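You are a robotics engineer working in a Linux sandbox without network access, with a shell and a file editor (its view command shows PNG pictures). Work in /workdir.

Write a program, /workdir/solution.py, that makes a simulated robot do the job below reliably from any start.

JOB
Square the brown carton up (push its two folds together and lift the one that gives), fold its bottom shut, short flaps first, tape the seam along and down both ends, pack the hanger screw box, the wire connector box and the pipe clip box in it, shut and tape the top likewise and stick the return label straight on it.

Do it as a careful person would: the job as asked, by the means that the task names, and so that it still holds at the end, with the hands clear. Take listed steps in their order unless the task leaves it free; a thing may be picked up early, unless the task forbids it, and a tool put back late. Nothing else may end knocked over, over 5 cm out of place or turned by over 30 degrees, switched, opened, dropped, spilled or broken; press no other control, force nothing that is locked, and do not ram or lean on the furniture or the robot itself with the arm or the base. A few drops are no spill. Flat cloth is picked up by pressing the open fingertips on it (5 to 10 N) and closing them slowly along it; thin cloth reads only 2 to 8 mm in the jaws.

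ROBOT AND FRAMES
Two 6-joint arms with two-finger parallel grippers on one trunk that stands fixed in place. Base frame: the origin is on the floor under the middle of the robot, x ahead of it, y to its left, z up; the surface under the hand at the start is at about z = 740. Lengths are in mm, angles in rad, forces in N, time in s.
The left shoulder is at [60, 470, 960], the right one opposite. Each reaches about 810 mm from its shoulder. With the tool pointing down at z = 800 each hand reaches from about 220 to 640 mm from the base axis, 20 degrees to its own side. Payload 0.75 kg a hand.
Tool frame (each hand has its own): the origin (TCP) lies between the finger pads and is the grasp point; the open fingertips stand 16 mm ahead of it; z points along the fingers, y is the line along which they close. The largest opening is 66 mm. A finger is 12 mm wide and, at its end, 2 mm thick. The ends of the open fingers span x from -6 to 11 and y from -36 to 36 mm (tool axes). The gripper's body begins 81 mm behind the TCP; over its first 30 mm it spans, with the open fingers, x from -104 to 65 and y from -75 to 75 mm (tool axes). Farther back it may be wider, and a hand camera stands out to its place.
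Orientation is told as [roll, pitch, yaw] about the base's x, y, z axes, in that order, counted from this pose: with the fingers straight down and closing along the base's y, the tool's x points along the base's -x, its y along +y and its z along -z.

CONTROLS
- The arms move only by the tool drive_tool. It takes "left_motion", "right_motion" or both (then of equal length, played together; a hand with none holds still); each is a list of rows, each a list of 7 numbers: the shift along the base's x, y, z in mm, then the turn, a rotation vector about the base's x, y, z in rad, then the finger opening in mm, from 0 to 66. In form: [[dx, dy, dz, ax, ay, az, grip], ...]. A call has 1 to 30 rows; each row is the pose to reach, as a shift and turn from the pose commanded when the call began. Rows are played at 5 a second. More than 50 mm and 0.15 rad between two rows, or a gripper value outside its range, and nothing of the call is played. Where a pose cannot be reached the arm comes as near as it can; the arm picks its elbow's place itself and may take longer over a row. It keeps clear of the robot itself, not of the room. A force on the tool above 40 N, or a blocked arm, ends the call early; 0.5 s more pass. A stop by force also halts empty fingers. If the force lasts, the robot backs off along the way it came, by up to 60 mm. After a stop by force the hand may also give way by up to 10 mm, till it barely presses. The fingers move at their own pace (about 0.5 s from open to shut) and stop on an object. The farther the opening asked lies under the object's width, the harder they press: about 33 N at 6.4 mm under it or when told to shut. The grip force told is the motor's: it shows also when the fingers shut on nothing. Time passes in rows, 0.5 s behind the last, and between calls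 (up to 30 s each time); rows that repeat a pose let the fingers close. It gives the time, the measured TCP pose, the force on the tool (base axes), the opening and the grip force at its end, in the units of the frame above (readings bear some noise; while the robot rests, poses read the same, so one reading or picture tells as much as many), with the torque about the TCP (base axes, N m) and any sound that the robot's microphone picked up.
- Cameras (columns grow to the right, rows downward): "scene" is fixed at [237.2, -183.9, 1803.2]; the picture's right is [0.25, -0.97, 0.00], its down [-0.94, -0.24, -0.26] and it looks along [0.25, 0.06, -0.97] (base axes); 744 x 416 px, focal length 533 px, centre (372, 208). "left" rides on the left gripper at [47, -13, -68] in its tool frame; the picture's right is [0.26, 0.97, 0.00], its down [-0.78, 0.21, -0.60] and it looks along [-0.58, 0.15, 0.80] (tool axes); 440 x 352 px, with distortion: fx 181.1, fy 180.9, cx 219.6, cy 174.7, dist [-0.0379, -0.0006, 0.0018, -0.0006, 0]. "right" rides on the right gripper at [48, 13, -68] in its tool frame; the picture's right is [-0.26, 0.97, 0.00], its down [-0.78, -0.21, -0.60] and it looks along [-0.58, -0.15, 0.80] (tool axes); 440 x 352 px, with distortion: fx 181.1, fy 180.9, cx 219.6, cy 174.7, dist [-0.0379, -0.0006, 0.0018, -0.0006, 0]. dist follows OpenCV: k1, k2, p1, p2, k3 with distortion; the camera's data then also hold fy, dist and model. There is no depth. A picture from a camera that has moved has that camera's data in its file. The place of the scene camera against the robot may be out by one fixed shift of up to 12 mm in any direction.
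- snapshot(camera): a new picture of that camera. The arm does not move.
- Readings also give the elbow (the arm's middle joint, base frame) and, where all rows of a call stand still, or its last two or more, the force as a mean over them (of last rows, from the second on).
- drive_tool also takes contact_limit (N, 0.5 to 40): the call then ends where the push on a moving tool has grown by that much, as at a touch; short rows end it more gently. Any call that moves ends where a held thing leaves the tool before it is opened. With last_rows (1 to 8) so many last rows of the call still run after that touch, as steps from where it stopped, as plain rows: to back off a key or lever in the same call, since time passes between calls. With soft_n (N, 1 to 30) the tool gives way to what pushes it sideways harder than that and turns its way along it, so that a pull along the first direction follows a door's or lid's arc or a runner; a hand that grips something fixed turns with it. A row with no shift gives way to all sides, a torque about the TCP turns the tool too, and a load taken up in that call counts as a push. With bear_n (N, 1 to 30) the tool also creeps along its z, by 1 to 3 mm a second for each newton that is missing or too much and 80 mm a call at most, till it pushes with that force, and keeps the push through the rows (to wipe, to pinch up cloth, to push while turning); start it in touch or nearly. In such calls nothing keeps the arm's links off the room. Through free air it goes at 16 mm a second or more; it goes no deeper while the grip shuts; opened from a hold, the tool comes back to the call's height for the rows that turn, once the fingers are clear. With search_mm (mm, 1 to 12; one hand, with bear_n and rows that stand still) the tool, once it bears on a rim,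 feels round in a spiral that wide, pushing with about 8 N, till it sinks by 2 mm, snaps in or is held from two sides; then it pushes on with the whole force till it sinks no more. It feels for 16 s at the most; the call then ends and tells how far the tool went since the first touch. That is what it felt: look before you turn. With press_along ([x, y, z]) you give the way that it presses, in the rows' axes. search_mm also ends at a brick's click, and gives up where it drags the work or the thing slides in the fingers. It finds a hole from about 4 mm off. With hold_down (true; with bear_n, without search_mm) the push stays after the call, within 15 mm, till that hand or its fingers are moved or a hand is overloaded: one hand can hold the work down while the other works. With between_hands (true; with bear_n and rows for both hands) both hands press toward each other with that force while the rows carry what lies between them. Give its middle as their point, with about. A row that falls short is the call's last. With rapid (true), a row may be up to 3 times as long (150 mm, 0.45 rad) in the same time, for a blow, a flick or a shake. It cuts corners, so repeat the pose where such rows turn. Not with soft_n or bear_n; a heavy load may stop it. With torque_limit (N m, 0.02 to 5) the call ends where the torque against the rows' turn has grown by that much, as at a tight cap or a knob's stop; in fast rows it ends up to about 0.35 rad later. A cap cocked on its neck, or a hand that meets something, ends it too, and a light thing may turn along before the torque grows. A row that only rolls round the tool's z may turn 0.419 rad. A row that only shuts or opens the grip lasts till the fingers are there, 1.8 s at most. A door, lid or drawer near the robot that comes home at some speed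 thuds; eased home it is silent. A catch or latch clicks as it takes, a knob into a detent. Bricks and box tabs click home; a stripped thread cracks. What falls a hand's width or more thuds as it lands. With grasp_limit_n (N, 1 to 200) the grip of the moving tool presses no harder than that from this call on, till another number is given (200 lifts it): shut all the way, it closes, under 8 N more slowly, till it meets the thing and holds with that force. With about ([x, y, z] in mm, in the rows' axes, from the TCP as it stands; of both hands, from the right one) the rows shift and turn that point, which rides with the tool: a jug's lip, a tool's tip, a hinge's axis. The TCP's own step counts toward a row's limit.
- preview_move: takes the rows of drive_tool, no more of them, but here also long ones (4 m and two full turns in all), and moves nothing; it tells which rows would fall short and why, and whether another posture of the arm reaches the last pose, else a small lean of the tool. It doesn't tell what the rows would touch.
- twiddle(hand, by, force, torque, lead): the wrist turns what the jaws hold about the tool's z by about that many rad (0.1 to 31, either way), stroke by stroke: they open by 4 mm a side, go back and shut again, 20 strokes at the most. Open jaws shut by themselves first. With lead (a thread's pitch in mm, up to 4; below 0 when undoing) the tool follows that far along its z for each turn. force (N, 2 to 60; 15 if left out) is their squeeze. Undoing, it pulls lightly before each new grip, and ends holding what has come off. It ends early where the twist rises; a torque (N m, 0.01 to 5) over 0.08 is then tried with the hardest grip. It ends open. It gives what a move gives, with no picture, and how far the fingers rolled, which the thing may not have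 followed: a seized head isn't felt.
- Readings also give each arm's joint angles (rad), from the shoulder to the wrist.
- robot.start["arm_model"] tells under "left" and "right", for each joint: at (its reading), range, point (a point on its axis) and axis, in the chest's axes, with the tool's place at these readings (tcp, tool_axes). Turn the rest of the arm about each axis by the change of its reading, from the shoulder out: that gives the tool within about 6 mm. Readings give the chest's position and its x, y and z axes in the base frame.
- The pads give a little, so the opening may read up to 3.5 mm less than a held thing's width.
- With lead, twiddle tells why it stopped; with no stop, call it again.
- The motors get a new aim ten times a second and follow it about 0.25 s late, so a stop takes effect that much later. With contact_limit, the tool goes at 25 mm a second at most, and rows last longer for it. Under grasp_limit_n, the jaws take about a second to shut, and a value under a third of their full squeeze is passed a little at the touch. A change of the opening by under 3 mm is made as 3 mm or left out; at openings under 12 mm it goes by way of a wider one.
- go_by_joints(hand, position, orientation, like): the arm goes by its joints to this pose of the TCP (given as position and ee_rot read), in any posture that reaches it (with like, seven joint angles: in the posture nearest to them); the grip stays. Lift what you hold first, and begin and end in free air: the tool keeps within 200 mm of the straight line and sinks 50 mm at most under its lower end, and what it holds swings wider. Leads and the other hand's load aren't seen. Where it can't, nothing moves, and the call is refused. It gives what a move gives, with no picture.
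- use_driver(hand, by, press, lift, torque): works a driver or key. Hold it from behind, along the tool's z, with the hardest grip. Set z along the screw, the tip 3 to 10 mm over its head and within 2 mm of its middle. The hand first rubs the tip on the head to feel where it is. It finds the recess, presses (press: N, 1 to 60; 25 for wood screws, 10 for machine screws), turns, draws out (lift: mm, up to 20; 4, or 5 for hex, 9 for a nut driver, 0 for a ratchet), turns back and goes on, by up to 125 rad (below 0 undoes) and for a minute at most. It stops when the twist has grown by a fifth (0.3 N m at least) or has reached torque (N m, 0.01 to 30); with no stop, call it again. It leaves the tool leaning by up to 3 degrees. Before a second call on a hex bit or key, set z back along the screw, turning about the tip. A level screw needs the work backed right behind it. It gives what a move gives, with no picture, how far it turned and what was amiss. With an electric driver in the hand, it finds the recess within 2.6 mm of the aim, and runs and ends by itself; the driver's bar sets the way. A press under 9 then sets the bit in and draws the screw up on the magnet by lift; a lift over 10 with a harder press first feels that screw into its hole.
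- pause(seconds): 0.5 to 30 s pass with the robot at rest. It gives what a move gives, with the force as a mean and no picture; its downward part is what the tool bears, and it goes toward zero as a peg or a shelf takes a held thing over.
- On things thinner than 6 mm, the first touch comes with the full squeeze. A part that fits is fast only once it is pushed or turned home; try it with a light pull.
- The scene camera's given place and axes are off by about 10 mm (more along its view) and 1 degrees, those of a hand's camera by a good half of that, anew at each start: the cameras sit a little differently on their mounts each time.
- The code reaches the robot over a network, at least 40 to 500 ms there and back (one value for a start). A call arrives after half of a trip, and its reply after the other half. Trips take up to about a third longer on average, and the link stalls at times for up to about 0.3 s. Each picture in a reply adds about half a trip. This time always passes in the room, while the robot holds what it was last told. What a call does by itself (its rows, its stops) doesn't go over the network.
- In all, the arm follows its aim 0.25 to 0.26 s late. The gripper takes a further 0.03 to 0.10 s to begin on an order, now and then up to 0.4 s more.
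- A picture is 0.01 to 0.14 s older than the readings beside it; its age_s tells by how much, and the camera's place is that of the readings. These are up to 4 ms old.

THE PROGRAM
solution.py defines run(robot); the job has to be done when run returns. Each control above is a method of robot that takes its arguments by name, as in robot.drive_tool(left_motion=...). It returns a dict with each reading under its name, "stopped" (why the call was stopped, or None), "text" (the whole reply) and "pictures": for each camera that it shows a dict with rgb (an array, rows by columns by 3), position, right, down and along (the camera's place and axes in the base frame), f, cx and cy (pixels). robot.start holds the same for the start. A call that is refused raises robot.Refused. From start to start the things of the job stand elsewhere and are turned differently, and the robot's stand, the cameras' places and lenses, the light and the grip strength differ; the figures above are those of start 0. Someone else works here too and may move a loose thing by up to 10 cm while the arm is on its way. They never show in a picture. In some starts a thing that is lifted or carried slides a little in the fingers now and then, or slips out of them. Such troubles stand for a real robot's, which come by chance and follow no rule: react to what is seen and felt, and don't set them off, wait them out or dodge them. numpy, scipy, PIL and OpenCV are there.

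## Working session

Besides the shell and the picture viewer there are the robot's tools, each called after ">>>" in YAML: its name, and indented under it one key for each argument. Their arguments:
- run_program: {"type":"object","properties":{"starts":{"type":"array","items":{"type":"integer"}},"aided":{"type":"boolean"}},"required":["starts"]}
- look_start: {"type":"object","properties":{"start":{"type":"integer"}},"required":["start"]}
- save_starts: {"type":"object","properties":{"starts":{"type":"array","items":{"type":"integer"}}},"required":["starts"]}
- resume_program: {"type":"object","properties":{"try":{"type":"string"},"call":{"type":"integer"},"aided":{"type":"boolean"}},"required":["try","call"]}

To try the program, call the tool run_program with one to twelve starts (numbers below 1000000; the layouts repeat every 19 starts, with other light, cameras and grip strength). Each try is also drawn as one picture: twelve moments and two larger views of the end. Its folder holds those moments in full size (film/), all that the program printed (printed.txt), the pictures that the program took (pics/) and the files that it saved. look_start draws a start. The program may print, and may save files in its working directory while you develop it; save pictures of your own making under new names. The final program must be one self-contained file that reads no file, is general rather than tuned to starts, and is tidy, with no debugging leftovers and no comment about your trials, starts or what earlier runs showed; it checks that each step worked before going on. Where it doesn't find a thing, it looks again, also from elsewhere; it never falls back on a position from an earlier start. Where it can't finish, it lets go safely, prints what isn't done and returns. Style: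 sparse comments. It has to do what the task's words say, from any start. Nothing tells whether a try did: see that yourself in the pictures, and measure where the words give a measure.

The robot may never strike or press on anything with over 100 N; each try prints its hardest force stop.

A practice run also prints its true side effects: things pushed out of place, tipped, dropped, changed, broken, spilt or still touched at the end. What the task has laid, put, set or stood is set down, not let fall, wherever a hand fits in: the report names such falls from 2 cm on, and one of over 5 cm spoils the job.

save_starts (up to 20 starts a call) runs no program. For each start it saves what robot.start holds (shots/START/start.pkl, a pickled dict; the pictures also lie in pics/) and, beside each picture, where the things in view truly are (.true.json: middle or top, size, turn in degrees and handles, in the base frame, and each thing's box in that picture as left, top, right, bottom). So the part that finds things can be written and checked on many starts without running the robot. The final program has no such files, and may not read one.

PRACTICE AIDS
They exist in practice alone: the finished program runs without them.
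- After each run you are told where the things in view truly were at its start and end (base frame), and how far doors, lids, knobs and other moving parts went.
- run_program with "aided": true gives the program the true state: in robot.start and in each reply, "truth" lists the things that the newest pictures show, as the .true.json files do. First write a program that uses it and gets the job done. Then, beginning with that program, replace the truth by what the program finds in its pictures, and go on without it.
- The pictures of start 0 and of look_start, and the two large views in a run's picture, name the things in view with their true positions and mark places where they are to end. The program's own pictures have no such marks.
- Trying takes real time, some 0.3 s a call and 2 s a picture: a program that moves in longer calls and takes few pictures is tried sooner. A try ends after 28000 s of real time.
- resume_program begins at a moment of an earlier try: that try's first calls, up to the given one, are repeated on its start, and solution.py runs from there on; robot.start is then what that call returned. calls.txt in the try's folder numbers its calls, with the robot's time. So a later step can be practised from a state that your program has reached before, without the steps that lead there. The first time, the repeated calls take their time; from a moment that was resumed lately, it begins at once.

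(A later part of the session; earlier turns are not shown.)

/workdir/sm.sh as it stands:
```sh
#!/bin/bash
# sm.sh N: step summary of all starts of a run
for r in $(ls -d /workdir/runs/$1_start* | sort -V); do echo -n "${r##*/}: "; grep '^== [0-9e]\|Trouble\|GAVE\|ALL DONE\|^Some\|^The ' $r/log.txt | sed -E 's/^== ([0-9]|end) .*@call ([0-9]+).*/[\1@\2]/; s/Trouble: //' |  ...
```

>>> run_program:
  starts: [19,20,21,22,23,24,25,26,27,28]
  aided: true

```text
start 19: the program ran to its end; ended at 289 s after 153 calls; force stops 0; side effects: none; picture: runs/120_start19/film.png
truly, at the start (base frame, mm): brown carton middle [513.0, -283.0, 742.0], turned -90.0 degrees; hanger screw box middle [381.0, 138.0, 760.0], turned -74.0 degrees; brown carton inside top [468.0, -283.0, 828.0], turned -90.0 degrees; wire connector box middle [427.0, -35.0, 760.0], turned -73.0 degrees; pipe clip box middle [330.0, -58.0, 758.0], turned -64.0 degrees; return label middle [630.0, -71.0, 815.0], turned -107.0 degrees; brown carton front bottom flap middle [419.0, -283.0, 742.0], turned to 0.0 degrees (shut 90.0, open 0.0); brown carton left bottom flap middle [423.0, -248.0, 749.0], turned to 0.0 degrees (shut 90.0, open 0.0); brown carton back bottom flap middle [419.0, -453.0, 752.0], turned to 0.0 degrees (shut 90.0, open 0.0); brown carton left wall middle [513.0, -248.0, 749.0], turned to 2.0 degrees (shut 90.0, open 0.0); brown carton back wall middle [513.0, -453.0, 752.0], turned to 178.0 degrees (shut 90.0, open 0.0); brown carton left top flap middle [603.0, -248.0, 749.0], turned to 0.0 degrees (shut 90.0, open 0.0); brown carton front top flap middle [607.0, -283.0, 742.0], turned to 0.0 degrees (shut 90.0, open 0.0); brown carton back top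 flap middle [606.0, -453.0, 752.0], turned to 0.0 degrees (shut 90.0, open 0.0); label feeder middle [655.0, -78.0, 777.0], turned -107.0 degrees
truly, at the end (base frame, mm): brown carton middle [304.0, -56.0, 876.0], turned -91.0 degrees; hanger screw box middle [523.0, 315.0, 760.0], turned 0.0 degrees; brown carton inside top [391.0, -58.0, 921.0], turned -91.0 degrees; wire connector box middle [409.0, 313.0, 760.0], turned 0.0 degrees; pipe clip box middle [559.0, 207.0, 758.0], turned -90.0 degrees; return label middle [630.0, -71.0, 815.0], turned -107.0 degrees; brown carton right bottom flap middle [389.0, -179.0, 966.0], turned to -0.0 degrees (shut 90.0, open 0.0); brown carton left bottom flap middle [394.0, 65.0, 966.0], turned to -0.1 degrees (shut 90.0, open 0.0); red tape gun middle [528.0, -695.0, 769.0], turned 9.0 degrees
truly, parts that move: brown carton front bottom flap turns from 90 (shut) to 0 (open) degrees: 0 at the start, 0 to 0.2 on the way, 0 at the end; brown carton left bottom flap turns from 90 (shut) to 0 (open) degrees: 0 at the start, -0.1 to 0 on the way, -0.1 at the end; brown carton back bottom flap turns from 90 (shut) to 0 (open) degrees: 0 at the start, 0 to 0.1 on the way, 0.1 at the end; brown carton left wall turns from 90 (shut) to 0 (open) degrees: 2 at the start, 2 to 135 on the way, 90.4 at the end; brown carton back wall turns from 90 (shut) to 0 (open) degrees: 178 at the start, 45 to 178 on the way, 89.6 at the end; brown carton left top flap turns from 90 (shut) to 0 (open) degrees: 0 at the start, -0.1 to 0 on the way, -0.1 at the end; brown carton front top flap turns from 90 (shut) to 0 (open) degrees: 0 at the start, -0.3 to 10 on the way, 0.7 at the end; brown carton back top flap turns from 90 (shut) to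 0 (open) degrees: 0 at the start, -2.7 to 1 on the way, -1.2 at the end

start 20: the program ran to its end; ended at 300 s after 155 calls; force stops 0; side effects: none; picture: runs/120_start20/film.png
truly, at the start (base frame, mm): brown carton middle [456.0, -156.0, 742.0], turned -105.0 degrees; hanger screw box middle [340.0, 88.0, 760.0], turned 122.0 degrees; brown carton inside top [413.0, -145.0, 828.0], turned -105.0 degrees; wire connector box middle [513.0, 234.0, 760.0], turned -6.0 degrees; pipe clip box middle [499.0, 110.0, 758.0], turned -128.0 degrees; return label middle [615.0, 89.0, 815.0], turned -76.0 degrees; brown carton left bottom flap middle [378.0, -99.0, 749.0], turned to 0.0 degrees (shut 90.0, open 0.0); brown carton front bottom flap middle [365.0, -132.0, 742.0], turned to 0.0 degrees (shut 90.0, open 0.0); label feeder middle [640.0, 95.0, 777.0], turned -76.0 degrees; brown carton back bottom flap middle [322.0, -296.0, 752.0], turned to 0.0 degrees (shut 90.0, open 0.0); brown carton left wall middle [465.0, -122.0, 749.0], turned to 2.0 degrees (shut 90.0, open 0.0); brown carton back wall middle [413.0, -320.0, 752.0], turned to 178.0 degrees (shut 90.0, open 0.0); brown carton left top flap middle [552.0, -145.0, 749.0], turned to 0.0 degrees (shut 90.0, open 0.0); brown carton front top flap middle [547.0, -180.0, 742.0], turned to 0.0 degrees (shut 90.0, open 0.0); brown carton back top flap middle [504.0, -344.0, 752.0], turned to 0.0 degrees (shut 90.0, open 0.0)
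truly, at the end (base frame, mm): brown carton middle [326.0, -61.0, 876.0], turned -93.0 degrees; hanger screw box middle [591.0, 333.0, 760.0], turned -179.0 degrees; brown carton inside top [413.0, -66.0, 921.0], turned -93.0 degrees; wire connector box middle [513.0, 234.0, 760.0], turned -6.0 degrees; pipe clip box middle [470.0, 379.0, 758.0], turned 1.0 degrees; return label middle [615.0, 89.0, 815.0], turned -76.0 degrees; brown carton right bottom flap middle [407.0, -185.0, 966.0], turned to -0.0 degrees (shut 90.0, open 0.0); red tape gun middle [547.0, -562.0, 769.0], turned 0.0 degrees; brown carton left bottom flap middle [419.0, 59.0, 966.0], turned to -0.1 degrees (shut 90.0, open 0.0)
truly, parts that move: brown carton left bottom flap turns from 90 (shut) to 0 (open) degrees: 0 at the start, -0.1 to 0 on the way, -0.1 at the end; brown carton front bottom flap turns from 90 (shut) to 0 (open) degrees: 0 at the start, 0 to 1.5 on the way, 0.8 at the end; brown carton back bottom flap turns from 90 (shut) to 0 (open) degrees: 0 at the start, 0 to 0.1 on the way, 0.1 at the end; brown carton left wall turns from 90 (shut) to 0 (open) degrees: 2 at the start, 2 to 135 on the way, 91.8 at the end; brown carton back wall turns from 90 (shut) to 0 (open) degrees: 178 at the start, 45 to 178 on the way, 88.2 at the end; brown carton left top flap turns from 90 (shut) to 0 (open) degrees: 0 at the start, -0.2 to 0 on the way, -0 at the end; brown carton front top flap turns from 90 (shut) to 0 (open) degrees: 0 at the start, 0 to 3.1 on the way, 0.6 at the end; brown carton back top flap turns from 90 (shut) to 0 (open) degrees: 0 at the start, -1.3 to 1.1 on the way, 0.1 at the end

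start 21: the program ran to its end; ended at 372 s after 178 calls; force stops 0; side effects: none; picture: runs/120_start21/film.png
truly, at the start (base frame, mm): brown carton middle [447.0, -212.0, 742.0], turned -95.0 degrees; hanger screw box middle [294.0, -19.0, 760.0], turned 108.0 degrees; brown carton inside top [402.0, -208.0, 828.0], turned -95.0 degrees; wire connector box middle [452.0, 189.0, 760.0], turned 29.0 degrees; pipe clip box middle [400.0, 37.0, 758.0], turned -53.0 degrees; return label middle [582.0, 50.0, 815.0], turned -126.0 degrees; brown carton left bottom flap middle [360.0, -169.0, 749.0], turned to 0.0 degrees (shut 90.0, open 0.0); brown carton front bottom flap middle [353.0, -204.0, 742.0], turned to 0.0 degrees (shut 90.0, open 0.0); brown carton left wall middle [450.0, -177.0, 749.0], turned to 2.0 degrees (shut 90.0, open 0.0); brown carton back bottom flap middle [339.0, -373.0, 752.0], turned to 0.0 degrees (shut 90.0, open 0.0); brown carton left top flap middle [539.0, -184.0, 749.0], turned to 0.0 degrees (shut 90.0, open 0.0); brown carton back wall middle [432.0, -381.0, 752.0], turned to 178.0 degrees (shut 90.0, open 0.0); brown carton front top flap middle [540.0, -220.0, 742.0], turned to 0.0 degrees (shut 90.0, open 0.0); brown carton right bottom flap middle [340.0, -409.0, 745.0], turned to -0.0 degrees (shut 90.0, open 0.0); brown carton right wall middle [429.0, -416.0, 745.0], turned to 2.0 degrees (shut 90.0, open 0.0); brown carton back top flap middle [526.0, -389.0, 752.0], turned to 0.0 degrees (shut 90.0, open 0.0)
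truly, at the end (base frame, mm): brown carton middle [307.0, -52.0, 876.0], turned -91.0 degrees; hanger screw box middle [531.0, 235.0, 760.0], turned -179.0 degrees; return label middle [582.0, 50.0, 815.0], turned -126.0 degrees; red tape gun middle [515.0, -616.0, 769.0], turned 20.0 degrees; brown carton left bottom flap middle [396.0, 70.0, 966.0], turned to -0.4 degrees (shut 90.0, open 0.0); brown carton right bottom flap middle [391.0, -174.0, 966.0], turned to 0.0 degrees (shut 90.0, open 0.0)
truly, parts that move: brown carton left bottom flap turns from 90 (shut) to 0 (open) degrees: 0 at the start, -0.4 to 0 on the way, -0.4 at the end; brown carton front bottom flap turns from 90 (shut) to 0 (open) degrees: 0 at the start, 0 to 1 on the way, 1 at the end; brown carton left wall turns from 90 (shut) to 0 (open) degrees: 2 at the start, 2 to 135 on the way, 91.2 at the end; brown carton back bottom flap turns from 90 (shut) to 0 (open) degrees: 0 at the start, 0 to 0.2 on the way, 0.2 at the end; brown carton left top flap turns from 90 (shut) to 0 (open) degrees: 0 at the start, -0.4 to 0 on the way, -0.4 at the end; brown carton back wall turns from 90 (shut) to 0 (open) degrees: 178 at the start, 45 to 178 on the way, 88.8 at the end; brown carton front top flap turns from 90 (shut) to 0 (open) degrees: 0 at the start, 0 to 6.6 on the way, 1.6 at the end; brown carton right bottom flap turns from 90 (shut) to 0 (open) degrees: -0 at the start, -0 to -0 on the way, 0 at the end

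start 22: the program ran to its end; ended at 350 s after 175 calls; force stops 3, the hardest at 40 N; side effects: none; picture: runs/120_start22/film.png
truly, at the start (base frame, mm): hanger screw box middle [370.0, 111.0, 760.0], turned -33.0 degrees; brown carton inside top [516.0, -328.0, 828.0], turned -84.0 degrees; wire connector box middle [438.0, -18.0, 760.0], turned 97.0 degrees; pipe clip box middle [412.0, -131.0, 758.0], turned -9.0 degrees; return label middle [615.0, -61.0, 815.0], turned -94.0 degrees; brown carton left bottom flap middle [467.0, -297.0, 749.0], turned to 0.0 degrees (shut 90.0, open 0.0); brown carton front bottom flap middle [467.0, -333.0, 742.0], turned to 0.0 degrees (shut 90.0, open 0.0); brown carton left wall middle [557.0, -288.0, 749.0], turned to 2.0 degrees (shut 90.0, open 0.0); brown carton back bottom flap middle [484.0, -502.0, 752.0], turned to 0.0 degrees (shut 90.0, open 0.0); brown carton back wall middle [578.0, -492.0, 752.0], turned to 178.0 degrees (shut 90.0, open 0.0); label feeder middle [641.0, -63.0, 777.0], turned -94.0 degrees; brown carton left top flap middle [646.0, -279.0, 749.0], turned to 0.0 degrees (shut 90.0, open 0.0); brown carton front top flap middle [654.0, -314.0, 742.0], turned to 0.0 degrees (shut 90.0, open 0.0); brown carton back top flap middle [671.0, -483.0, 752.0], turned to 0.0 degrees (shut 90.0, open 0.0)
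truly, at the end (base frame, mm): brown carton middle [307.0, -60.0, 876.0], turned -90.0 degrees; hanger screw box middle [526.0, 263.0, 760.0], turned 1.0 degrees; brown carton inside top [394.0, -60.0, 921.0], turned -90.0 degrees; wire connector box middle [409.0, 264.0, 760.0], turned 179.0 degrees; pipe clip box middle [577.0, 170.0, 758.0], turned 90.0 degrees; return label middle [615.0, -61.0, 815.0], turned -94.0 degrees; brown carton right bottom flap middle [393.0, -183.0, 966.0], turned to 0.0 degrees (shut 90.0, open 0.0); brown carton left bottom flap middle [394.0, 60.0, 966.0], turned to -0.2 degrees (shut 90.0, open 0.0)
truly, parts that move: brown carton left bottom flap turns from 90 (shut) to 0 (open) degrees: 0 at the start, -0.2 to 0 on the way, -0.2 at the end; brown carton front bottom flap turns from 90 (shut) to 0 (open) degrees: 0 at the start, 0 to 1.1 on the way, 1 at the end; brown carton left wall turns from 90 (shut) to 0 (open) degrees: 2 at the start, 2 to 135 on the way, 88.7 at the end; brown carton back bottom flap turns from 90 (shut) to 0 (open) degrees: 0 at the start, 0 to 0.4 on the way, 0.4 at the end; brown carton back wall turns from 90 (shut) to 0 (open) degrees: 178 at the start, 45 to 178 on the way, 91.3 at the end; brown carton left top flap turns from 90 (shut) to 0 (open) degrees: 0 at the start, -0.2 to 0 on the way, -0.2 at the end; brown carton front top flap turns from 90 (shut) to 0 (open) degrees: 0 at the start, 0 to 8.8 on the way, 0.9 at the end; brown carton back top flap turns from 90 (shut) to 0 (open) degrees: 0 at the start, -0.2 to 0.3 on the way, -0.2 at the end

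start 23: the program ran to its end; ended at 390 s after 188 calls; force stops 2, the hardest at 40 N; side effects: none; picture: runs/120_start23/film.png
truly, at the start (base frame, mm): brown carton middle [452.0, -375.0, 742.0], turned -93.0 degrees; hanger screw box middle [348.0, 64.0, 760.0], turned 90.0 degrees; brown carton inside top [408.0, -372.0, 828.0], turned -93.0 degrees; wire connector box middle [610.0, -177.0, 760.0], turned 15.0 degrees; pipe clip box middle [464.0, -53.0, 758.0], turned -113.0 degrees; return label middle [587.0, -34.0, 815.0], turned -81.0 degrees; label feeder middle [612.0, -30.0, 777.0], turned -81.0 degrees; brown carton left bottom flap middle [364.0, -335.0, 749.0], turned to 0.0 degrees (shut 90.0, open 0.0); brown carton front bottom flap middle [358.0, -369.0, 742.0], turned to 0.0 degrees (shut 90.0, open 0.0); brown carton left wall middle [454.0, -340.0, 749.0], turned to 2.0 degrees (shut 90.0, open 0.0); brown carton back bottom flap middle [348.0, -539.0, 752.0], turned to 0.0 degrees (shut 90.0, open 0.0); brown carton back wall middle [442.0, -545.0, 752.0], turned to 178.0 degrees (shut 90.0, open 0.0); brown carton left top flap middle [544.0, -345.0, 749.0], turned to 0.0 degrees (shut 90.0, open 0.0); brown carton front top flap middle [546.0, -381.0, 742.0], turned to 0.0 degrees (shut 90.0, open 0.0); brown carton back top flap middle [536.0, -550.0, 752.0], turned to 0.0 degrees (shut 90.0, open 0.0)
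truly, at the end (base frame, mm): brown carton middle [312.0, -63.0, 876.0], turned -91.0 degrees; hanger screw box middle [531.0, 260.0, 760.0], turned -180.0 degrees; brown carton inside top [398.0, -64.0, 921.0], turned -91.0 degrees; wire connector box middle [580.0, 169.0, 760.0], turned 89.0 degrees; pipe clip box middle [410.0, 266.0, 758.0], turned 1.0 degrees; return label middle [587.0, -34.0, 815.0], turned -81.0 degrees; brown carton right bottom flap middle [397.0, -186.0, 966.0], turned to 0.0 degrees (shut 90.0, open 0.0); brown carton left bottom flap middle [400.0, 58.0, 966.0], turned to -0.2 degrees (shut 90.0, open 0.0)
truly, parts that move: brown carton left bottom flap turns from 90 (shut) to 0 (open) degrees: 0 at the start, -0.2 to 0 on the way, -0.2 at the end; brown carton front bottom flap turns from 90 (shut) to 0 (open) degrees: 0 at the start, 0 to 0.9 on the way, 0.3 at the end; brown carton left wall turns from 90 (shut) to 0 (open) degrees: 2 at the start, 2 to 135 on the way, 89.4 at the end; brown carton back bottom flap turns from 90 (shut) to 0 (open) degrees: 0 at the start, 0 to 0.4 on the way, 0.4 at the end; brown carton back wall turns from 90 (shut) to 0 (open) degrees: 178 at the start, 45 to 178 on the way, 90.6 at the end; brown carton left top flap turns from 90 (shut) to 0 (open) degrees: 0 at the start, -0.2 to 0 on the way, -0.2 at the end; brown carton front top flap turns from 90 (shut) to 0 (open) degrees: 0 at the start, 0 to 6.2 on the way, 1 at the end; brown carton back top flap turns from 90 (shut) to 0 (open) degrees: 0 at the start, -2.6 to 1.2 on the way, -1.3 at the end

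start 24: the program ran to its end; ended at 295 s after 141 calls; force stops 0; side effects: none; picture: runs/120_start24/film.png
truly, at the start (base frame, mm): hanger screw box middle [398.0, 162.0, 760.0], turned 84.0 degrees; brown carton inside top [475.0, -165.0, 828.0], turned -90.0 degrees; wire connector box middle [503.0, 227.0, 760.0], turned -74.0 degrees; pipe clip box middle [512.0, 92.0, 758.0], turned 139.0 degrees; return label middle [620.0, 80.0, 815.0], turned -90.0 degrees; brown carton left bottom flap middle [430.0, -130.0, 749.0], turned to 0.0 degrees (shut 90.0, open 0.0); brown carton front bottom flap middle [426.0, -165.0, 742.0], turned to 0.0 degrees (shut 90.0, open 0.0); brown carton left wall middle [520.0, -130.0, 749.0], turned to 2.0 degrees (shut 90.0, open 0.0); brown carton back bottom flap middle [426.0, -335.0, 752.0], turned to 0.0 degrees (shut 90.0, open 0.0); brown carton back wall middle [520.0, -335.0, 752.0], turned to 178.0 degrees (shut 90.0, open 0.0); brown carton left top flap middle [610.0, -130.0, 749.0], turned to 0.0 degrees (shut 90.0, open 0.0); brown carton front top flap middle [614.0, -165.0, 742.0], turned to 0.0 degrees (shut 90.0, open 0.0); brown carton back top flap middle [614.0, -335.0, 752.0], turned to 0.0 degrees (shut 90.0, open 0.0); label feeder middle [646.0, 80.0, 777.0], turned -90.0 degrees
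truly, at the end (base frame, mm): brown carton middle [349.0, -38.0, 876.0], turned -91.0 degrees; hanger screw box middle [469.0, 398.0, 760.0], turned 180.0 degrees; brown carton inside top [436.0, -39.0, 921.0], turned -91.0 degrees; wire connector box middle [503.0, 227.0, 760.0], turned -74.0 degrees; pipe clip box middle [575.0, 323.0, 758.0], turned 180.0 degrees; return label middle [620.0, 80.0, 815.0], turned -90.0 degrees; brown carton left bottom flap middle [438.0, 84.0, 966.0], turned to -0.1 degrees (shut 90.0, open 0.0); red tape gun middle [544.0, -596.0, 769.0], turned 10.0 degrees
truly, parts that move: brown carton left bottom flap turns from 90 (shut) to 0 (open) degrees: 0 at the start, -0.1 to 0 on the way, -0.1 at the end; brown carton front bottom flap turns from 90 (shut) to 0 (open) degrees: 0 at the start, -0.1 to 0 on the way, -0.1 at the end; brown carton left wall turns from 90 (shut) to 0 (open) degrees: 2 at the start, 2 to 135 on the way, 90.6 at the end; brown carton back bottom flap turns from 90 (shut) to 0 (open) degrees: 0 at the start, 0 to 0.1 on the way, 0.1 at the end; brown carton back wall turns from 90 (shut) to 0 (open) degrees: 178 at the start, 45 to 178 on the way, 89.4 at the end; brown carton left top flap turns from 90 (shut) to 0 (open) degrees: 0 at the start, -0.1 to 0 on the way, -0.1 at the end; brown carton front top flap turns from 90 (shut) to 0 (open) degrees: 0 at the start, 0 to 7.3 on the way, 1.4 at the end; brown carton back top flap turns from 90 (shut) to 0 (open) degrees: 0 at the start, -2.1 to 1.4 on the way, -0.2 at the end

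start 25: the program ran to its end; ended at 382 s after 206 calls; force stops 5, the hardest at 40 N; side effects: none; picture: runs/120_start25/film.png
truly, at the start (base frame, mm): brown carton middle [380.0, -304.0, 742.0], turned -82.0 degrees; hanger screw box middle [245.0, -114.0, 760.0], turned 113.0 degrees; brown carton inside top [336.0, -309.0, 828.0], turned -82.0 degrees; wire connector box middle [346.0, -65.0, 760.0], turned -73.0 degrees; pipe clip box middle [414.0, 110.0, 758.0], turned -59.0 degrees; return label middle [526.0, -130.0, 815.0], turned -62.0 degrees; brown carton front bottom flap middle [287.0, -316.0, 742.0], turned to 0.0 degrees (shut 90.0, open 0.0); brown carton left bottom flap middle [287.0, -281.0, 749.0], turned to 0.0 degrees (shut 90.0, open 0.0); brown carton left wall middle [376.0, -269.0, 749.0], turned to 2.0 degrees (shut 90.0, open 0.0); brown carton back wall middle [403.0, -472.0, 752.0], turned to 178.0 degrees (shut 90.0, open 0.0); brown carton back bottom flap middle [310.0, -484.0, 752.0], turned to 0.0 degrees (shut 90.0, open 0.0); brown carton left top flap middle [465.0, -257.0, 749.0], turned to 0.0 degrees (shut 90.0, open 0.0); brown carton front top flap middle [473.0, -291.0, 742.0], turned to 0.0 degrees (shut 90.0, open 0.0); brown carton back top flap middle [496.0, -460.0, 752.0], turned to 0.0 degrees (shut 90.0, open 0.0); label feeder middle [548.0, -118.0, 777.0], turned -62.0 degrees; red tape gun middle [439.0, -675.0, 769.0], turned 13.0 degrees
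truly, at the end (base frame, mm): brown carton middle [304.0, -81.0, 862.0], turned -98.0 degrees; hanger screw box middle [593.0, 195.0, 760.0], turned -179.0 degrees; brown carton inside top [361.0, -89.0, 941.0], turned -98.0 degrees; wire connector box middle [338.0, 195.0, 760.0], turned 1.0 degrees; pipe clip box middle [472.0, 197.0, 758.0], turned 1.0 degrees; return label middle [526.0, -130.0, 815.0], turned -62.0 degrees; brown carton right bottom flap middle [325.0, -198.0, 981.0], turned to -0.0 degrees (shut 90.0, open 0.0); brown carton right wall middle [365.0, -203.0, 900.0], turned to 96.1 degrees (shut 90.0, open 0.0); red tape gun middle [440.0, -766.0, 769.0], turned 14.0 degrees
truly, parts that move: brown carton front bottom flap turns from 90 (shut) to 0 (open) degrees: 0 at the start, 0 to 0 on the way, 0 at the end; brown carton left bottom flap turns from 90 (shut) to 0 (open) degrees: 0 at the start, 0 to 0 on the way, -0 at the end; brown carton left wall turns from 90 (shut) to 0 (open) degrees: 2 at the start, 2 to 135 on the way, 96.1 at the end; brown carton back wall turns from 90 (shut) to 0 (open) degrees: 178 at the start, 45 to 178 on the way, 83.9 at the end; brown carton back bottom flap turns from 90 (shut) to 0 (open) degrees: 0 at the start, 0 to 0 on the way, 0 at the end; brown carton left top flap turns from 90 (shut) to 0 (open) degrees: 0 at the start, -0.9 to 1 on the way, 1 at the end; brown carton front top flap turns from 90 (shut) to 0 (open) degrees: 0 at the start, -0.9 to 8 on the way, 1.6 at the end; brown carton back top flap turns from 90 (shut) to 0 (open) degrees: 0 at the start, -0.9 to 0.5 on the way, -0.9 at the end

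start 26: the program ran to its end; ended at 408 s after 212 calls; force stops 3, the hardest at 40 N; side effects: none; picture: runs/120_start26/film.png
truly, at the start (base frame, mm): brown carton middle [490.0, -387.0, 742.0], turned -72.0 degrees; hanger screw box middle [321.0, -33.0, 760.0], turned 163.0 degrees; brown carton inside top [448.0, -401.0, 828.0], turned -72.0 degrees; wire connector box middle [477.0, 54.0, 760.0], turned 143.0 degrees; pipe clip box middle [315.0, -216.0, 758.0], turned 151.0 degrees; return label middle [558.0, -148.0, 815.0], turned -107.0 degrees; brown carton left bottom flap middle [394.0, -382.0, 749.0], turned to 0.0 degrees (shut 90.0, open 0.0); brown carton front bottom flap middle [401.0, -416.0, 742.0], turned to 0.0 degrees (shut 90.0, open 0.0); brown carton back bottom flap middle [455.0, -578.0, 752.0], turned to 0.0 degrees (shut 90.0, open 0.0); label feeder middle [583.0, -156.0, 777.0], turned -107.0 degrees; brown carton left wall middle [479.0, -353.0, 749.0], turned to 2.0 degrees (shut 90.0, open 0.0); brown carton back wall middle [544.0, -548.0, 752.0], turned to 178.0 degrees (shut 90.0, open 0.0); brown carton left top flap middle [564.0, -325.0, 749.0], turned to 0.0 degrees (shut 90.0, open 0.0); brown carton front top flap middle [579.0, -357.0, 742.0], turned to 0.0 degrees (shut 90.0, open 0.0); brown carton back top flap middle [633.0, -518.0, 752.0], turned to 0.0 degrees (shut 90.0, open 0.0)
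truly, at the end (base frame, mm): brown carton middle [279.0, -70.0, 876.0], turned -90.0 degrees; hanger screw box middle [309.0, 213.0, 760.0], turned -180.0 degrees; brown carton inside top [366.0, -70.0, 921.0], turned -90.0 degrees; wire connector box middle [488.0, 212.0, 760.0], turned -179.0 degrees; pipe clip box middle [591.0, 212.0, 758.0], turned 1.0 degrees; return label middle [558.0, -148.0, 815.0], turned -107.0 degrees; brown carton right bottom flap middle [366.0, -188.0, 966.0], turned to -0.0 degrees (shut 90.0, open 0.0); brown carton left bottom flap middle [366.0, 56.0, 966.0], turned to -0.0 degrees (shut 90.0, open 0.0)
truly, parts that move: brown carton left bottom flap turns from 90 (shut) to 0 (open) degrees: 0 at the start, 0 to 0 on the way, -0 at the end; brown carton front bottom flap turns from 90 (shut) to 0 (open) degrees: 0 at the start, 0 to 0.1 on the way, 0 at the end; brown carton back bottom flap turns from 90 (shut) to 0 (open) degrees: 0 at the start, 0 to 0.2 on the way, 0.2 at the end; brown carton left wall turns from 90 (shut) to 0 (open) degrees: 2 at the start, 2 to 135 on the way, 92.3 at the end; brown carton back wall turns from 90 (shut) to 0 (open) degrees: 178 at the start, 45 to 178 on the way, 87.7 at the end; brown carton left top flap turns from 90 (shut) to 0 (open) degrees: 0 at the start, 0 to 2.2 on the way, 2.2 at the end; brown carton front top flap turns from 90 (shut) to 0 (open) degrees: 0 at the start, -0.3 to 0.9 on the way, 0.8 at the end; brown carton back top flap turns from 90 (shut) to 0 (open) degrees: 0 at the start, -0.4 to 1.7 on the way, 0.7 at the end

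start 27: the program ran to its end; ended at 411 s after 230 calls; force stops 3, the hardest at 40 N; side effects: rt carton left top is still touched; rt carton right top is still touched; picture: runs/120_start27/film.png
truly, at the start (base frame, mm): hanger screw box middle [378.0, 168.0, 760.0], turned -101.0 degrees; brown carton inside top [405.0, -318.0, 828.0], turned -79.0 degrees; wire connector box middle [445.0, 16.0, 760.0], turned -90.0 degrees; pipe clip box middle [391.0, -130.0, 758.0], turned -4.0 degrees; return label middle [531.0, -9.0, 815.0], turned -96.0 degrees; brown carton left bottom flap middle [353.0, -292.0, 749.0], turned to 0.0 degrees (shut 90.0, open 0.0); brown carton front bottom flap middle [357.0, -327.0, 742.0], turned to 0.0 degrees (shut 90.0, open 0.0); brown carton left wall middle [442.0, -274.0, 749.0], turned to 2.0 degrees (shut 90.0, open 0.0); label feeder middle [557.0, -11.0, 777.0], turned -96.0 degrees; brown carton back bottom flap middle [390.0, -494.0, 752.0], turned to 0.0 degrees (shut 90.0, open 0.0); brown carton left top flap middle [530.0, -256.0, 749.0], turned to 0.0 degrees (shut 90.0, open 0.0); brown carton front top flap middle [541.0, -290.0, 742.0], turned to 0.0 degrees (shut 90.0, open 0.0); brown carton back wall middle [482.0, -475.0, 752.0], turned to 178.0 degrees (shut 90.0, open 0.0); brown carton back top flap middle [574.0, -457.0, 752.0], turned to 0.0 degrees (shut 90.0, open 0.0)
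truly, at the end (base frame, mm): brown carton middle [282.0, -59.0, 913.0], turned -90.0 degrees; hanger screw box middle [520.0, 309.0, 760.0], turned -1.0 degrees; brown carton inside top [362.0, -59.0, 857.0], turned -90.0 degrees; wire connector box middle [490.0, 219.0, 760.0], turned -90.0 degrees; pipe clip box middle [400.0, 310.0, 758.0], turned 180.0 degrees; return label middle [531.0, -9.0, 815.0], turned -96.0 degrees
truly, parts that move: brown carton left bottom flap turns from 90 (shut) to 0 (open) degrees: 0 at the start, 0 to 0 on the way, 0 at the end; brown carton front bottom flap turns from 90 (shut) to 0 (open) degrees: 0 at the start, -0.2 to 3.3 on the way, 1.3 at the end; brown carton left wall turns from 90 (shut) to 0 (open) degrees: 2 at the start, 2 to 135 on the way, 86.1 at the end; brown carton back bottom flap turns from 90 (shut) to 0 (open) degrees: 0 at the start, 0 to 0.6 on the way, 0.6 at the end; brown carton left top flap turns from 90 (shut) to 0 (open) degrees: 0 at the start, -0.1 to 0 on the way, 0 at the end; brown carton front top flap turns from 90 (shut) to 0 (open) degrees: 0 at the start, 0 to 5.1 on the way, 1.2 at the end; brown carton back wall turns from 90 (shut) to 0 (open) degrees: 178 at the start, 45 to 178 on the way, 93.9 at the end; brown carton back top flap turns from 90 (shut) to 0 (open) degrees: 0 at the start, 0 to 4.8 on the way, 4.8 at the end

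start 28: the program ran to its end; ended at 257 s after 140 calls; force stops 0; side effects: none; picture: runs/120_start28/film.png
truly, at the start (base frame, mm): brown carton middle [460.0, -228.0, 742.0], turned -86.0 degrees; hanger screw box middle [366.0, 9.0, 760.0], turned 63.0 degrees; brown carton inside top [416.0, -232.0, 828.0], turned -86.0 degrees; wire connector box middle [389.0, 156.0, 760.0], turned 180.0 degrees; pipe clip box middle [484.0, -45.0, 758.0], turned -179.0 degrees; return label middle [559.0, 74.0, 815.0], turned -88.0 degrees; brown carton front bottom flap middle [366.0, -235.0, 742.0], turned to 0.0 degrees (shut 90.0, open 0.0); brown carton left bottom flap middle [368.0, -200.0, 749.0], turned to 0.0 degrees (shut 90.0, open 0.0); brown carton left wall middle [457.0, -193.0, 749.0], turned to 2.0 degrees (shut 90.0, open 0.0); brown carton back bottom flap middle [379.0, -405.0, 752.0], turned to 0.0 degrees (shut 90.0, open 0.0); brown carton back wall middle [473.0, -398.0, 752.0], turned to 178.0 degrees (shut 90.0, open 0.0); brown carton front top flap middle [554.0, -221.0, 742.0], turned to 0.0 degrees (shut 90.0, open 0.0); brown carton left top flap middle [547.0, -187.0, 749.0], turned to 0.0 degrees (shut 90.0, open 0.0); brown carton back top flap middle [566.0, -391.0, 752.0], turned to 0.0 degrees (shut 90.0, open 0.0); label feeder middle [585.0, 75.0, 777.0], turned -88.0 degrees; leaflet middle [795.0, -248.0, 873.0], turned -82.0 degrees
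truly, at the end (base frame, mm): brown carton middle [320.0, -112.0, 876.0], turned -86.0 degrees; hanger screw box middle [529.0, 230.0, 760.0], turned 180.0 degrees; brown carton inside top [407.0, -106.0, 921.0], turned -86.0 degrees; wire connector box middle [515.0, 331.0, 760.0], turned -179.0 degrees; pipe clip box middle [410.0, 365.0, 758.0], turned 0.0 degrees; return label middle [559.0, 74.0, 815.0], turned -88.0 degrees; brown carton right bottom flap middle [416.0, -227.0, 966.0], turned to -0.0 degrees (shut 90.0, open 0.0); brown carton right wall middle [416.0, -227.0, 876.0], turned to 90.1 degrees (shut 90.0, open 0.0)
truly, parts that move: brown carton front bottom flap turns from 90 (shut) to 0 (open) degrees: 0 at the start, -0.1 to 0 on the way, -0.1 at the end; brown carton left bottom flap turns from 90 (shut) to 0 (open) degrees: 0 at the start, -0.1 to 0 on the way, -0.1 at the end; brown carton left wall turns from 90 (shut) to 0 (open) degrees: 2 at the start, 2 to 135 on the way, 90.1 at the end; brown carton back bottom flap turns from 90 (shut) to 0 (open) degrees: 0 at the start, 0 to 0.1 on the way, 0.1 at the end; brown carton back wall turns from 90 (shut) to 0 (open) degrees: 178 at the start, 45 to 178 on the way, 89.9 at the end; brown carton front top flap turns from 90 (shut) to 0 (open) degrees: 0 at the start, 0 to 2.2 on the way, 2.2 at the end; brown carton left top flap turns from 90 (shut) to 0 (open) degrees: 0 at the start, -0.2 to 0 on the way, -0.2 at the end; brown carton back top flap turns from 90 (shut) to 0 (open) degrees: 0 at the start, -0.9 to 0.2 on the way, -0.9 at the end
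```

```bash
cd /workdir; ./sm.sh 120; for s in 22 23 25 26 27; do echo "--- $s"; grep -n '!!' runs/120_start$s/log.txt | cut -c1-220; done
```

```text
120_start19: [0@0] [1@80] ALL DONE [end@153] 

120_start20: [0@0] [1@71] ALL DONE [end@155] 

120_start21: [0@0] [1@95] ALL DONE [end@178] 

120_start22: [0@0] [1@87] the carton slipped from the hands. ALL DONE [end@175] 

120_start23: [0@0] [1@88] the carton slipped from the hands. ALL DONE [end@188] 

120_start24: [0@0] [1@71] ALL DONE [end@141] 

120_start25: [0@0] an arm was stopped on its way. [1@103] ALL DONE [end@206] 

120_start26: [0@0] [1@112] ALL DONE [end@212] 

120_start27: [0@0] [1@116] an arm was stopped on its way. the carton slipped from the hands. the carton is not where it stood. the carton is not where it stood. the carton is not where it stood. the carton is not where it stood. GAVE UP [end@230] 

120_start28: [0@0] [1@71] ALL DONE [end@140] 

--- 22
148:#146 L(386,-141,867) lag(-14,115,101) F(-4,8,0) g60 R(396,-404,957) lag(-9,98,14) F(-6,3,2) g60 bear10 !!stopped in row 8 (left hand): the force on the tool passed its limit a
149:#147 L(401,-134,901) lag(-29,109,68) F(-5,8,1) g60 R(396,-410,964) lag(-7,104,6) F(-6,3,3) g60 bear10 !!stopped in row 8 (left hand): the force on the tool passed its limit a
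166:#162 L(424,-131,851) lag(-38,106,118) F(2,-4,-0) g60 R(355,-397,898) lag(8,94,74) F(-4,2,3) g60 bear10 !!stopped in row 4 (left hand): the force on the tool passed its limit a
--- 23
163:#161 L(367,-139,875) lag(-8,111,95) F(-3,7,-1) g60 R(378,-409,963) lag(-1,101,9) F(-5,2,2) g60 bear10 !!stopped in row 8 (left hand): the force on the tool passed its limit a
164:#162 L(378,-132,898) lag(-18,104,73) F(-4,8,-1) g60 R(381,-412,967) lag(-2,104,3) F(-5,2,2) g60 bear10 !!stopped in row 9 (left hand): the force on the tool passed its limit a
--- 25
78:#83 L(244,-94,841) lag(346,288,81) F(3,-5,-1) g54 !!stopped in row 4 (left hand): the force on the tool passed its limit a
81:#84 L(234,-79,843) lag(-1,11,128) F(-2,5,-2) g54 !!stopped in row 4 (left hand): the force on the tool passed its limit a
197:#188 L(329,-206,851) lag(-9,148,121) F(-1,2,2) g60 R(346,-480,907) lag(-14,142,61) F(-5,2,4) g60 bear10 !!stopped in row 4 (left hand): the force on the tool passed its limit a
198:#189 L(328,-208,855) lag(-6,150,117) F(0,-1,-0) g60 R(346,-473,940) lag(-15,133,29) F(-2,1,3) g60 bear10 !!stopped in row 6 (left hand): the force on the tool passed its limit a
199:#190 L(327,-209,855) lag(-4,151,116) F(2,-4,-1) g60 R(345,-467,955) lag(-15,127,14) F(-3,1,3) g60 bear10 !!stopped in row 7 (left hand): the force on the tool passed its limit a
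--- 26
200:#197 L(353,-209,851) lag(-21,147,118) F(-2,3,3) g60 R(326,-484,903) lag(9,142,70) F(-4,2,4) g59 bear10 !!stopped in row 4 (left hand): the force on the tool passed its limit a
201:#198 L(354,-209,858) lag(-23,147,111) F(0,-0,0) g60 R(328,-479,931) lag(8,138,42) F(-2,1,3) g59 bear10 !!stopped in row 6 (left hand): the force on the tool passed its limit a
202:#199 L(353,-210,865) lag(-23,147,104) F(-2,5,2) g60 R(329,-476,947) lag(7,135,25) F(-3,0,4) g59 bear10 !!stopped in row 6 (left hand): the force on the tool passed its limit a
--- 27
179:#180 L(374,-124,752) lag(-20,523,322) F(-4,9,5) g0 !!stopped in row 4 (left hand): the force on the tool passed its limit a
194:#193 L(389,-154,847) lag(-29,120,123) F(0,-0,0) g60 R(372,-423,910) lag(-14,109,58) F(-6,2,4) g60 bear10 !!stopped in row 5 (left hand): the force on the tool passed its limit a
195:#194 L(395,-151,901) lag(-36,118,68) F(-4,7,-1) g60 R(372,-422,960) lag(-15,107,9) F(-6,2,2) g60 bear10 !!stopped in row 9 (left hand): the force on the tool passed its limit a
```

```bash
cd /workdir; sed -n 380,720p src/d_steps.py
```

```text
    def carry(self, hold, goal, roll, place):
        """Take the carton between the fingertips at hold, roll it about its length and stand it at place."""
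        top = max(hold.c[2], goal.c[2]) + 95
        middle = level((hold.c + goal.c) / 2 - 15 * X, top)
        over = [(level(hold.c, top), hold.az, 0)]
        over += [(middle, (hold.az + goal.az) / 2, t) for t in np.linspace(0, 1, 2 + int(roll // 45))]
        down = [(level(goal.c, top), goal.az, 1), (goal.c + 32 * Z, goal.az, 1), (goal.c + 18 * Z, goal.az, 1)]

        def grasp(h, base, c, az, t, gap=0):
            tilt = np.interp(c[2] if roll else hold.c[2], (811, 823, 845), (72, 76, 90))
            R = aim(az + 90 + 90 * SIDE[h], tilt, base - SIDE[h] * roll * t)
            return tip_at(c + SIDE[h] * (LENGTH / 2 + CARD + gap) * heading(az), R)

        def strain(h, base):
            poses = [grasp(h, base, *s) for s in [(hold.c, hold.az, 0)] + over * (roll > 0) + [(goal.c, goal.az, 1)]]
            q = np.array([joints(h, *pose)[5] for pose in poses])
            poses += [grasp(h, base, k.c, k.az, t, 45) for t, k in enumerate((hold, goal))]
            gap = min(hand_gap(*pose, self.obstacles() + [TOP]) for pose in poses)
            return abs(q).max() + abs(np.diff(q)).max() + .1 * max(0, 35 - gap)

        def span():
            return norm(self.tip('left') - self.tip('right'))

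        def squeeze(ways, force=10, **options):
            done = self.go(ways, bear_n=force, between_hands=True, **options)
            if span() < LENGTH - 25:
                raise Failed('the carton slipped from the hands')
            return done

        def follow(stations, step):
            for _ in range(3):
                ways = {h: [grasp(h, base[h], *station) for station in stations] for h in HANDS}
                if squeeze(ways, step=step):
                    return
                stations = stations[np.argmin([row_count(self.cmd['left'], pose, 5, .03) for pose in ways['left']]):]

        # Until it is taped the carton shears between two points, so open fingers lie along its walls; they also steer it best.
        loose = roll < 180
        bases = [b for b in range(0, 360, 15) if not loose or abs(sin(b - roll)) < .55] if roll else [0]
        base = {h: min(bases, key=lambda b: strain(h, b)) for h in HANDS}
        log('base', base)
        self.jaws.update(left=60 * loose, right=60 * loose)
        first = {h: grasp(h, base[h], hold.c - 5 * Z * (not loose), hold.az, 0, 24 + 6 * loose) for h in HANDS}
        self.travel({h: [grasp(h, base[h], hold.c + 150 * Z, hold.az, 0, 60), grasp(h, base[h], hold.c + 30 * Z, hold.az, 0, 35)]
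                     for h in HANDS})
        self.go(first, step=15)
        self.settle(first, 5)
        self.go({h: (self.cmd[h][0] - SIDE[h] * 20 * hold.e, self.cmd[h][1]) for h in HANDS}, step=6)
        for _ in range(4):
            before = span()
            squeeze(dict(self.cmd), rest=7)
            if before - span() < 2:
                break
        log('span', span(), [hold.local(self.tip(h)) for h in HANDS])
        for h in HANDS:
            self.cmd[h] = grasp(h, base[h], hold.c, hold.az, 0)[0], self.cmd[h][1]
        if roll:
            follow([(hold.c + 25 * Z, hold.az, 0)], 5)
            follow(over, 18)
            self.flaps = dict.fromkeys(FLAPS, 0)
        self.carton = place
        follow(down if roll else [(goal.c + 8 * Z, goal.az, 1)], 18 if roll else 12)
        along = -np.mean([goal.local(self.tip(h))[0] for h in HANDS])
        drop = np.mean([self.tip(h)[2] for h in HANDS]) - goal.c[2] + 6
        squeeze({h: [(self.cmd[h][0] + along * goal.e - t * drop * Z, self.cmd[h][1]) for t in (.3, 1)] for h in HANDS}, 8, step=6)
        for _ in range(2):
            k = self.see_standing()
            if norm(k.c - place.c) < 10 and abs(k.az - place.az) < 4:
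                break
            squeeze({h: (self.cmd[h][0] + place.at(SIDE[h] * LENGTH / 2) - k.at(SIDE[h] * LENGTH / 2), self.cmd[h][1])
                     for h in HANDS}, 8, step=5)
        squeeze(dict(self.cmd), 3, rest=3)
        # The lag of each arm is let out first, or the hand that leaves last would push the carton on.
        rest = {h: (level(self.pose(h)[0], self.cmd[h][0][2]), self.cmd[h][1]) for h in HANDS}
        self.go({h: [(p, R), (p + SIDE[h] * 50 * goal.e, R)] for h, (p, R) in rest.items()}, step=10)
        self.withdraw(**{h: SIDE[h] * 20 * goal.e + 160 * Z for h in HANDS})

    def place_for(self, height):
        place = plan_place(STAGES['bottom' if height == ON_FLAPS else 'top'], self.obstacles(), self.edges, self.carton)[1]
        return Thing(level(place.c, height), place.az)

    def stand_up(self):
        if self.carton.c[2] != ON_FLAPS:
            self.square()
            k, place = self.carton, self.place_for(ON_FLAPS)
            self.carry(Thing(k.at(-103 / np.tan(np.radians(self.wall_angle)), 0, 103), k.az), Thing(place.at(0, 18), place.az), 90, place)
        self.see_standing()

    def turn_over(self):
        if self.carton.c[2] != ON_BOTTOM:
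            k, place = self.see_standing(), self.place_for(ON_BOTTOM)
            self.carry(Thing(k.at(z=-18), k.az), Thing(place.at(z=18), place.az), 180, place)
        self.see_standing()

    def slide(self, place):
        k, up = self.carton, 30 * (self.carton.c[2] == ON_BOTTOM)
        place = Thing(level(place.c, k.c[2]), place.az)
        self.carry(Thing(k.at(z=up), k.az), Thing(place.at(z=up), place.az), 0, place)
        log('SLIDE from', I(k.c), round(k.az), 'to', I(place.c), place.az)
        return self.see_standing()

    def line_up(self, *free):
        """Look at the standing carton and slide it back if it has left its place."""
        def excess(k):
            scene = STAGES['bottom' if k.c[2] == ON_FLAPS else 'top'], self.obstacles(), self.edges, k
            return place_costs(*scene, level(k.c, 0)[None], k.az)[0] - plan_place(*scene)[0] + (k.az - place.az) ** 2

        k = self.see_standing(*free)
        place = self.place_for(k.c[2])
        log('excess', excess(k), I(place.c), place.az)
        if excess(k) > self.tolerated + 250:
            k = self.slide(place)
            self.tolerated = min(excess(k), 300)
        return k

    # ---- flaps

    def fold_short(self):
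        """Fold both short flaps far in, as they spring back; one that lands on the boxes stays under the right hand."""
        k, angles = self.carton, dict(self.flaps)
        packed = k.c[2] == ON_BOTTOM
        self.jaws.update(left=56, right=26 if packed else 56)

        def at(h, a):
            a = max(a, angles[h] - 25)
            if packed and h == 'right':
                return tip_at(flap_point(k, h, 56, min(a, 96), 42, 4), aim(k.az, 48))
            R = aim(k.az + 90 + 90 * SIDE[h], np.interp(a, (85, 160), (27, -3)), 180)
            return tip_at(flap_point(k, h, np.interp(a, (60, 135), (62, 48)), a, 8 * packed, 4), R)

        first = {h: at(h, -90) for h in HANDS}
        self.travel({h: (level(p + SIDE[h] * 45 * k.e, k.c[2] + 165), R) for h, (p, R) in first.items()})
        self.go(first)
        self.settle(first, 3)
        stations = [a for a in (-8, 0, 8, 16, 26, 38, 52, 68, 84, 102, 120, 138, 155, 168) if a > min(angles[h] for h in HANDS) - 20]
        self.track({h: [at(h, a) for a in stations] for h in HANDS}, step=6)
        if packed:
            self.sync('right')
            self.press('right', 18, hold_down=True)
        self.wait(1)
        done = HANDS[:1] if packed else HANDS
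        self.go({h: [at(h, 130), at(h, 95), at(h, 70)] for h in done}, step=14)
        self.withdraw(**{h: 70 * Z + SIDE[h] * 50 * k.e for h in done})
        self.flaps.update(left=95, right=95)
        self.see_standing(*done)
        if packed and self.tip('right')[2] > k.c[2] + 70:
            self.flaps['right'] = 55
        if min(self.flaps[h] for h in HANDS) < 82:
            raise Failed('a short flap stands up')

    def pinch_flap(self, flap):
        """Anchor the carton by a standing flap."""
        self.jaws['right'] = 66
        p, R = tip_at(flap_point(self.carton, flap, 62, self.flaps[flap], 10, 0), aim(self.carton.az, 28))
        self.travel({'right': (p + 70 * Z, R)})
        self.land('right', p, R)
        self.grip('right', 0)
        if p[0] > self.edges[0]:
            self.press('right', 8, tries=1, hold_down=True)

    def swing_flap(self, flap, along=68):
        """Push a long flap round its crease with the left fingertips and hold it down."""
        k, start = self.carton, self.flaps[flap]
        inward = k.f if flap == 'front' else -k.f
        R = aim(k.az + (180 if flap == 'front' else 192), 45)
        hinge = flap_point(k, flap, 0, 0, along, 0)

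        def at(a):
            return hinge + np.interp(a, (10, 45, 90), (68, 61, 52)) * (sin(a) * inward + cos(a) * Z)

        self.jaws['left'] = 0
        p = tip_at(at(start - 25) if start > 0 else hinge + (FLAP * sin(start) - 29) * inward + 62 * cos(start) * Z, R)[0]
        self.travel({'left': within_reach('left', level(p, hinge[2] + 135), R)})
        self.land('left', p, R)
        for a in [a for a in (-15, 0, 14, 28, 42, 56, 70) if a > start - 10]:
            lead = (self.cmd['left'][0] - self.pose('left')[0]) @ inward
            if lead > 48:
                raise Failed(f'the {flap} flap is stuck')
            slack = max(0, lead - np.interp(a, (42, 70), (45, 12)))
            self.shift('left', at(a) - self.tip('left') - slack * inward, step=6)
            log('    ', a, (self.tip('left') - hinge) @ np.stack([inward, Z], 1), lead)
        self.shift('left', at(86) + (68 - along) * k.e - self.tip('left'), step=8)
        self.press('left', 13, hold_down=True)
        log('    flap down', self.tip('left')[2] - hinge[2])
        if not -15 < self.tip('left')[2] - hinge[2] < 22:
            raise Failed(f'the {flap} flap would not go down')
        self.flaps[flap] = 90

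    def hold_flap(self, flap):
        """The stiffer right arm holds the carton by a folded long flap."""
        k = self.carton
        self.jaws['right'] = 36
        p, R = tip_at(k.at(8, 46 if flap == 'back' else -46, 56), aim(k.az, 26, 0 if flap == 'back' else 180))
        self.travel({'right': within_reach('right', p + (115 if flap == 'back' else 80) * Z, R)})
        self.land('right', p + 12 * Z, R)
        self.press('right', 14, hold_down=True)

    def straddle(self, side):
        """Spread the left fingers over the seam, which frees the right hand; too low, a finger would catch in it."""
        k, low = self.carton, self.tip('left')[2]
        self.sync('left')
        for rise in 16, 7, 7, 7, 7:
            if self.tip('left')[2] < low + 7:
                self.shift('left', rise * Z)
        self.jaws['left'] = 66
        self.shift('left', level(k.at(68, 8 * side) - self.tip('left'), 0), step=15, rest=3)
        for _ in range(3):
            across = k.local(self.tip('left'))[1]
            if abs(across) > 5:
                self.shift('left', -across * k.f, step=10)
        log('    straddle', self.tip('left')[2] - low)
        self.press('left', 10, hold_down=True)
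        self.withdraw(right=100 * Z - 60 * k.e)
        if abs(self.see_standing('front', 'back').local(self.tip('left'))[1]) > 24:
            raise Failed('the fingers are beside the seam')

    def shut(self):
        """Fold all flaps, the short ones first; the left hand ends across the seam."""
        k = self.carton
        packed = k.c[2] == ON_BOTTOM
        first, last = ('front', 'back') if packed else ('back', 'front')
        if self.flaps[first] < 40:
            if packed or min(self.flaps[h] for h in HANDS) < 88:
                self.fold_short()
                self.mark('long')
            if not packed:
                self.pinch_flap(last)
            self.swing_flap(first, -15 if packed else 68)
            self.sync('right')
            self.grip('right', 26 if packed else 66)
            self.shift('right', 65 * Z, step=20)
            self.see_standing()
            self.hold_flap(first)
            self.sync('left')
            self.shift('left', 130 * Z + 20 * k.e)
        else:
            self.hold_flap(first)
        self.swing_flap(last)
        self.straddle(-1 if packed else 1)
        if min(self.flaps.values()) < 76:
            raise Failed('a long flap stands up')

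    def seal(self):
        """Shut the upper flaps and tape them, or do what is missing of that."""
        if self.carton.c[2] == ON_BOTTOM and self.flaps['front'] < 40:
            self.flaps['right'] = min(self.flaps['right'], 55)
        self.line_up(*(FLAPS[2:] if min(self.flaps[h] for h in HANDS) > 82 else HANDS))
        bare = HANDS
        if min(self.flaps.values()) < 76:
            self.shut()
        else:
            bare = self.bare_halves()
            if 'right' in bare:
                self.hold_carton('left')
        if bare:
            self.mark('tape')
            self.tape(bare)
            self.mark('check')
            self.tapings += 1
            if self.bare_halves():
                if self.tapings < 4:
                    raise Failed('some of the seam is bare')
                print('Some of the seam may still be bare.')
        self.tapings = 0

    # ---- packing

    def spread_flap(self):
        """Bend the far flap outward, so that it lets the hand in."""
        k = self.line_up('back')
        if self.flaps['back'] < -12:
            return
        self.jaws['left'] = 0
        self.pinch_flap('front')

        def at(a):
            return tip_at(flap_point(k, 'back', 54, a, 55, -5), aim(k.az + 180 + np.interp(a, (-60, 0), (22, 5)), 35))

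        p, R = at(25)
        self.travel({'left': [(p + 80 * Z + 60 * k.e, R), (p + 60 * Z, R)]})
        self.land('left', p, R)
        self.track({'left': [at(a) for a in (5, -12, -28, -42, -52, -60)]}, step=7)
        self.wait(1)
        self.go({'left': [at(-35), (at(-35)[0] + 110 * Z + 60 * k.e, at(-35)[1])]}, step=20)
        self.sync('right')
        self.grip('right', 66)
        self.shift('right', 80 * Z, step=20)
        self.home()
        self.flaps['back'] = -18
        self.see_standing('back')
        if self.flaps['back'] > -8:
            raise Failed('the far flap sprang back')

    def pack_box(self, name):
        plan = PACKING[name]
        self.places['top'] = self.line_up()
        height = self.pick_box('left', name, 10)
        if not height and Thing(self.carton.c, self.carton.az, (LENGTH, WIDTH, WALL)).distance(self.boxes[name].c) == 0:
            print(f'The {name} has slipped into the carton.')
            del self.boxes[name]
            return self.home('left')
        if not height:
            self.park(name)
            height = self.pick_box('left', name, 10)
        if not height:
            raise Failed(f'the {name} is awkward to take')
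        self.lift('left', ON_BOTTOM + 230 - self.cmd['left'][0][2])
        self.check_load()
        k = self.see_standing()
        R = aim(k.az + 180, plan['tilt'])
        floor = TABLE + 2 * CARD + plan['on'] + height

        def at(e, f, z):
            return within_reach('left', level(k.at(e - plan['ahead'], f), z), R)

        e, top = plan['e'] + plan['slide'], ON_BOTTOM + 200
        self.travel({'left': [at(e / 2 + 110, 18, top + 30), at(e / 2, 18, top)]})
        stations = [(e / 2, 18, top - 100), (e / 2, 11, floor + 65), (e, 4, floor + 50), (e, 4, floor + 12)]
        for station in stations + [(plan['e'], 4, floor + 10)] * (plan['slide'] > 0):
            self.shift('left', at(*station)[0] - self.pose('left')[0], step=20)
            self.check_load()
            log('   at', k.local(self.pose('left')[0]), k.local(at(*station)[0]))
        self.shift('left', (floor - 3 - self.pose('left')[0][2]) * Z, step=7)
        self.check_load()
        log('   set down', self.pose('left')[0][2] - floor)
        if self.pose('left')[0][2] > floor + 18:
            raise Failed(f'the {name} does not go down')
        self.grip('left', 66)
        del self.load['left']
        self.go({'left': [at(e / 2, 10, floor + 75), at(e / 2, 18, top)]}, step=22)
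        del self.boxes[name]
        self.home('left')

    # ---- taping

    def hover_over_gun(self):
        """Bring the open fingers over the handle, which the hand's camera finds from close by."""
        for _ in range(3):
            gun = self.gun
            self.jaws['right'] = 56
```

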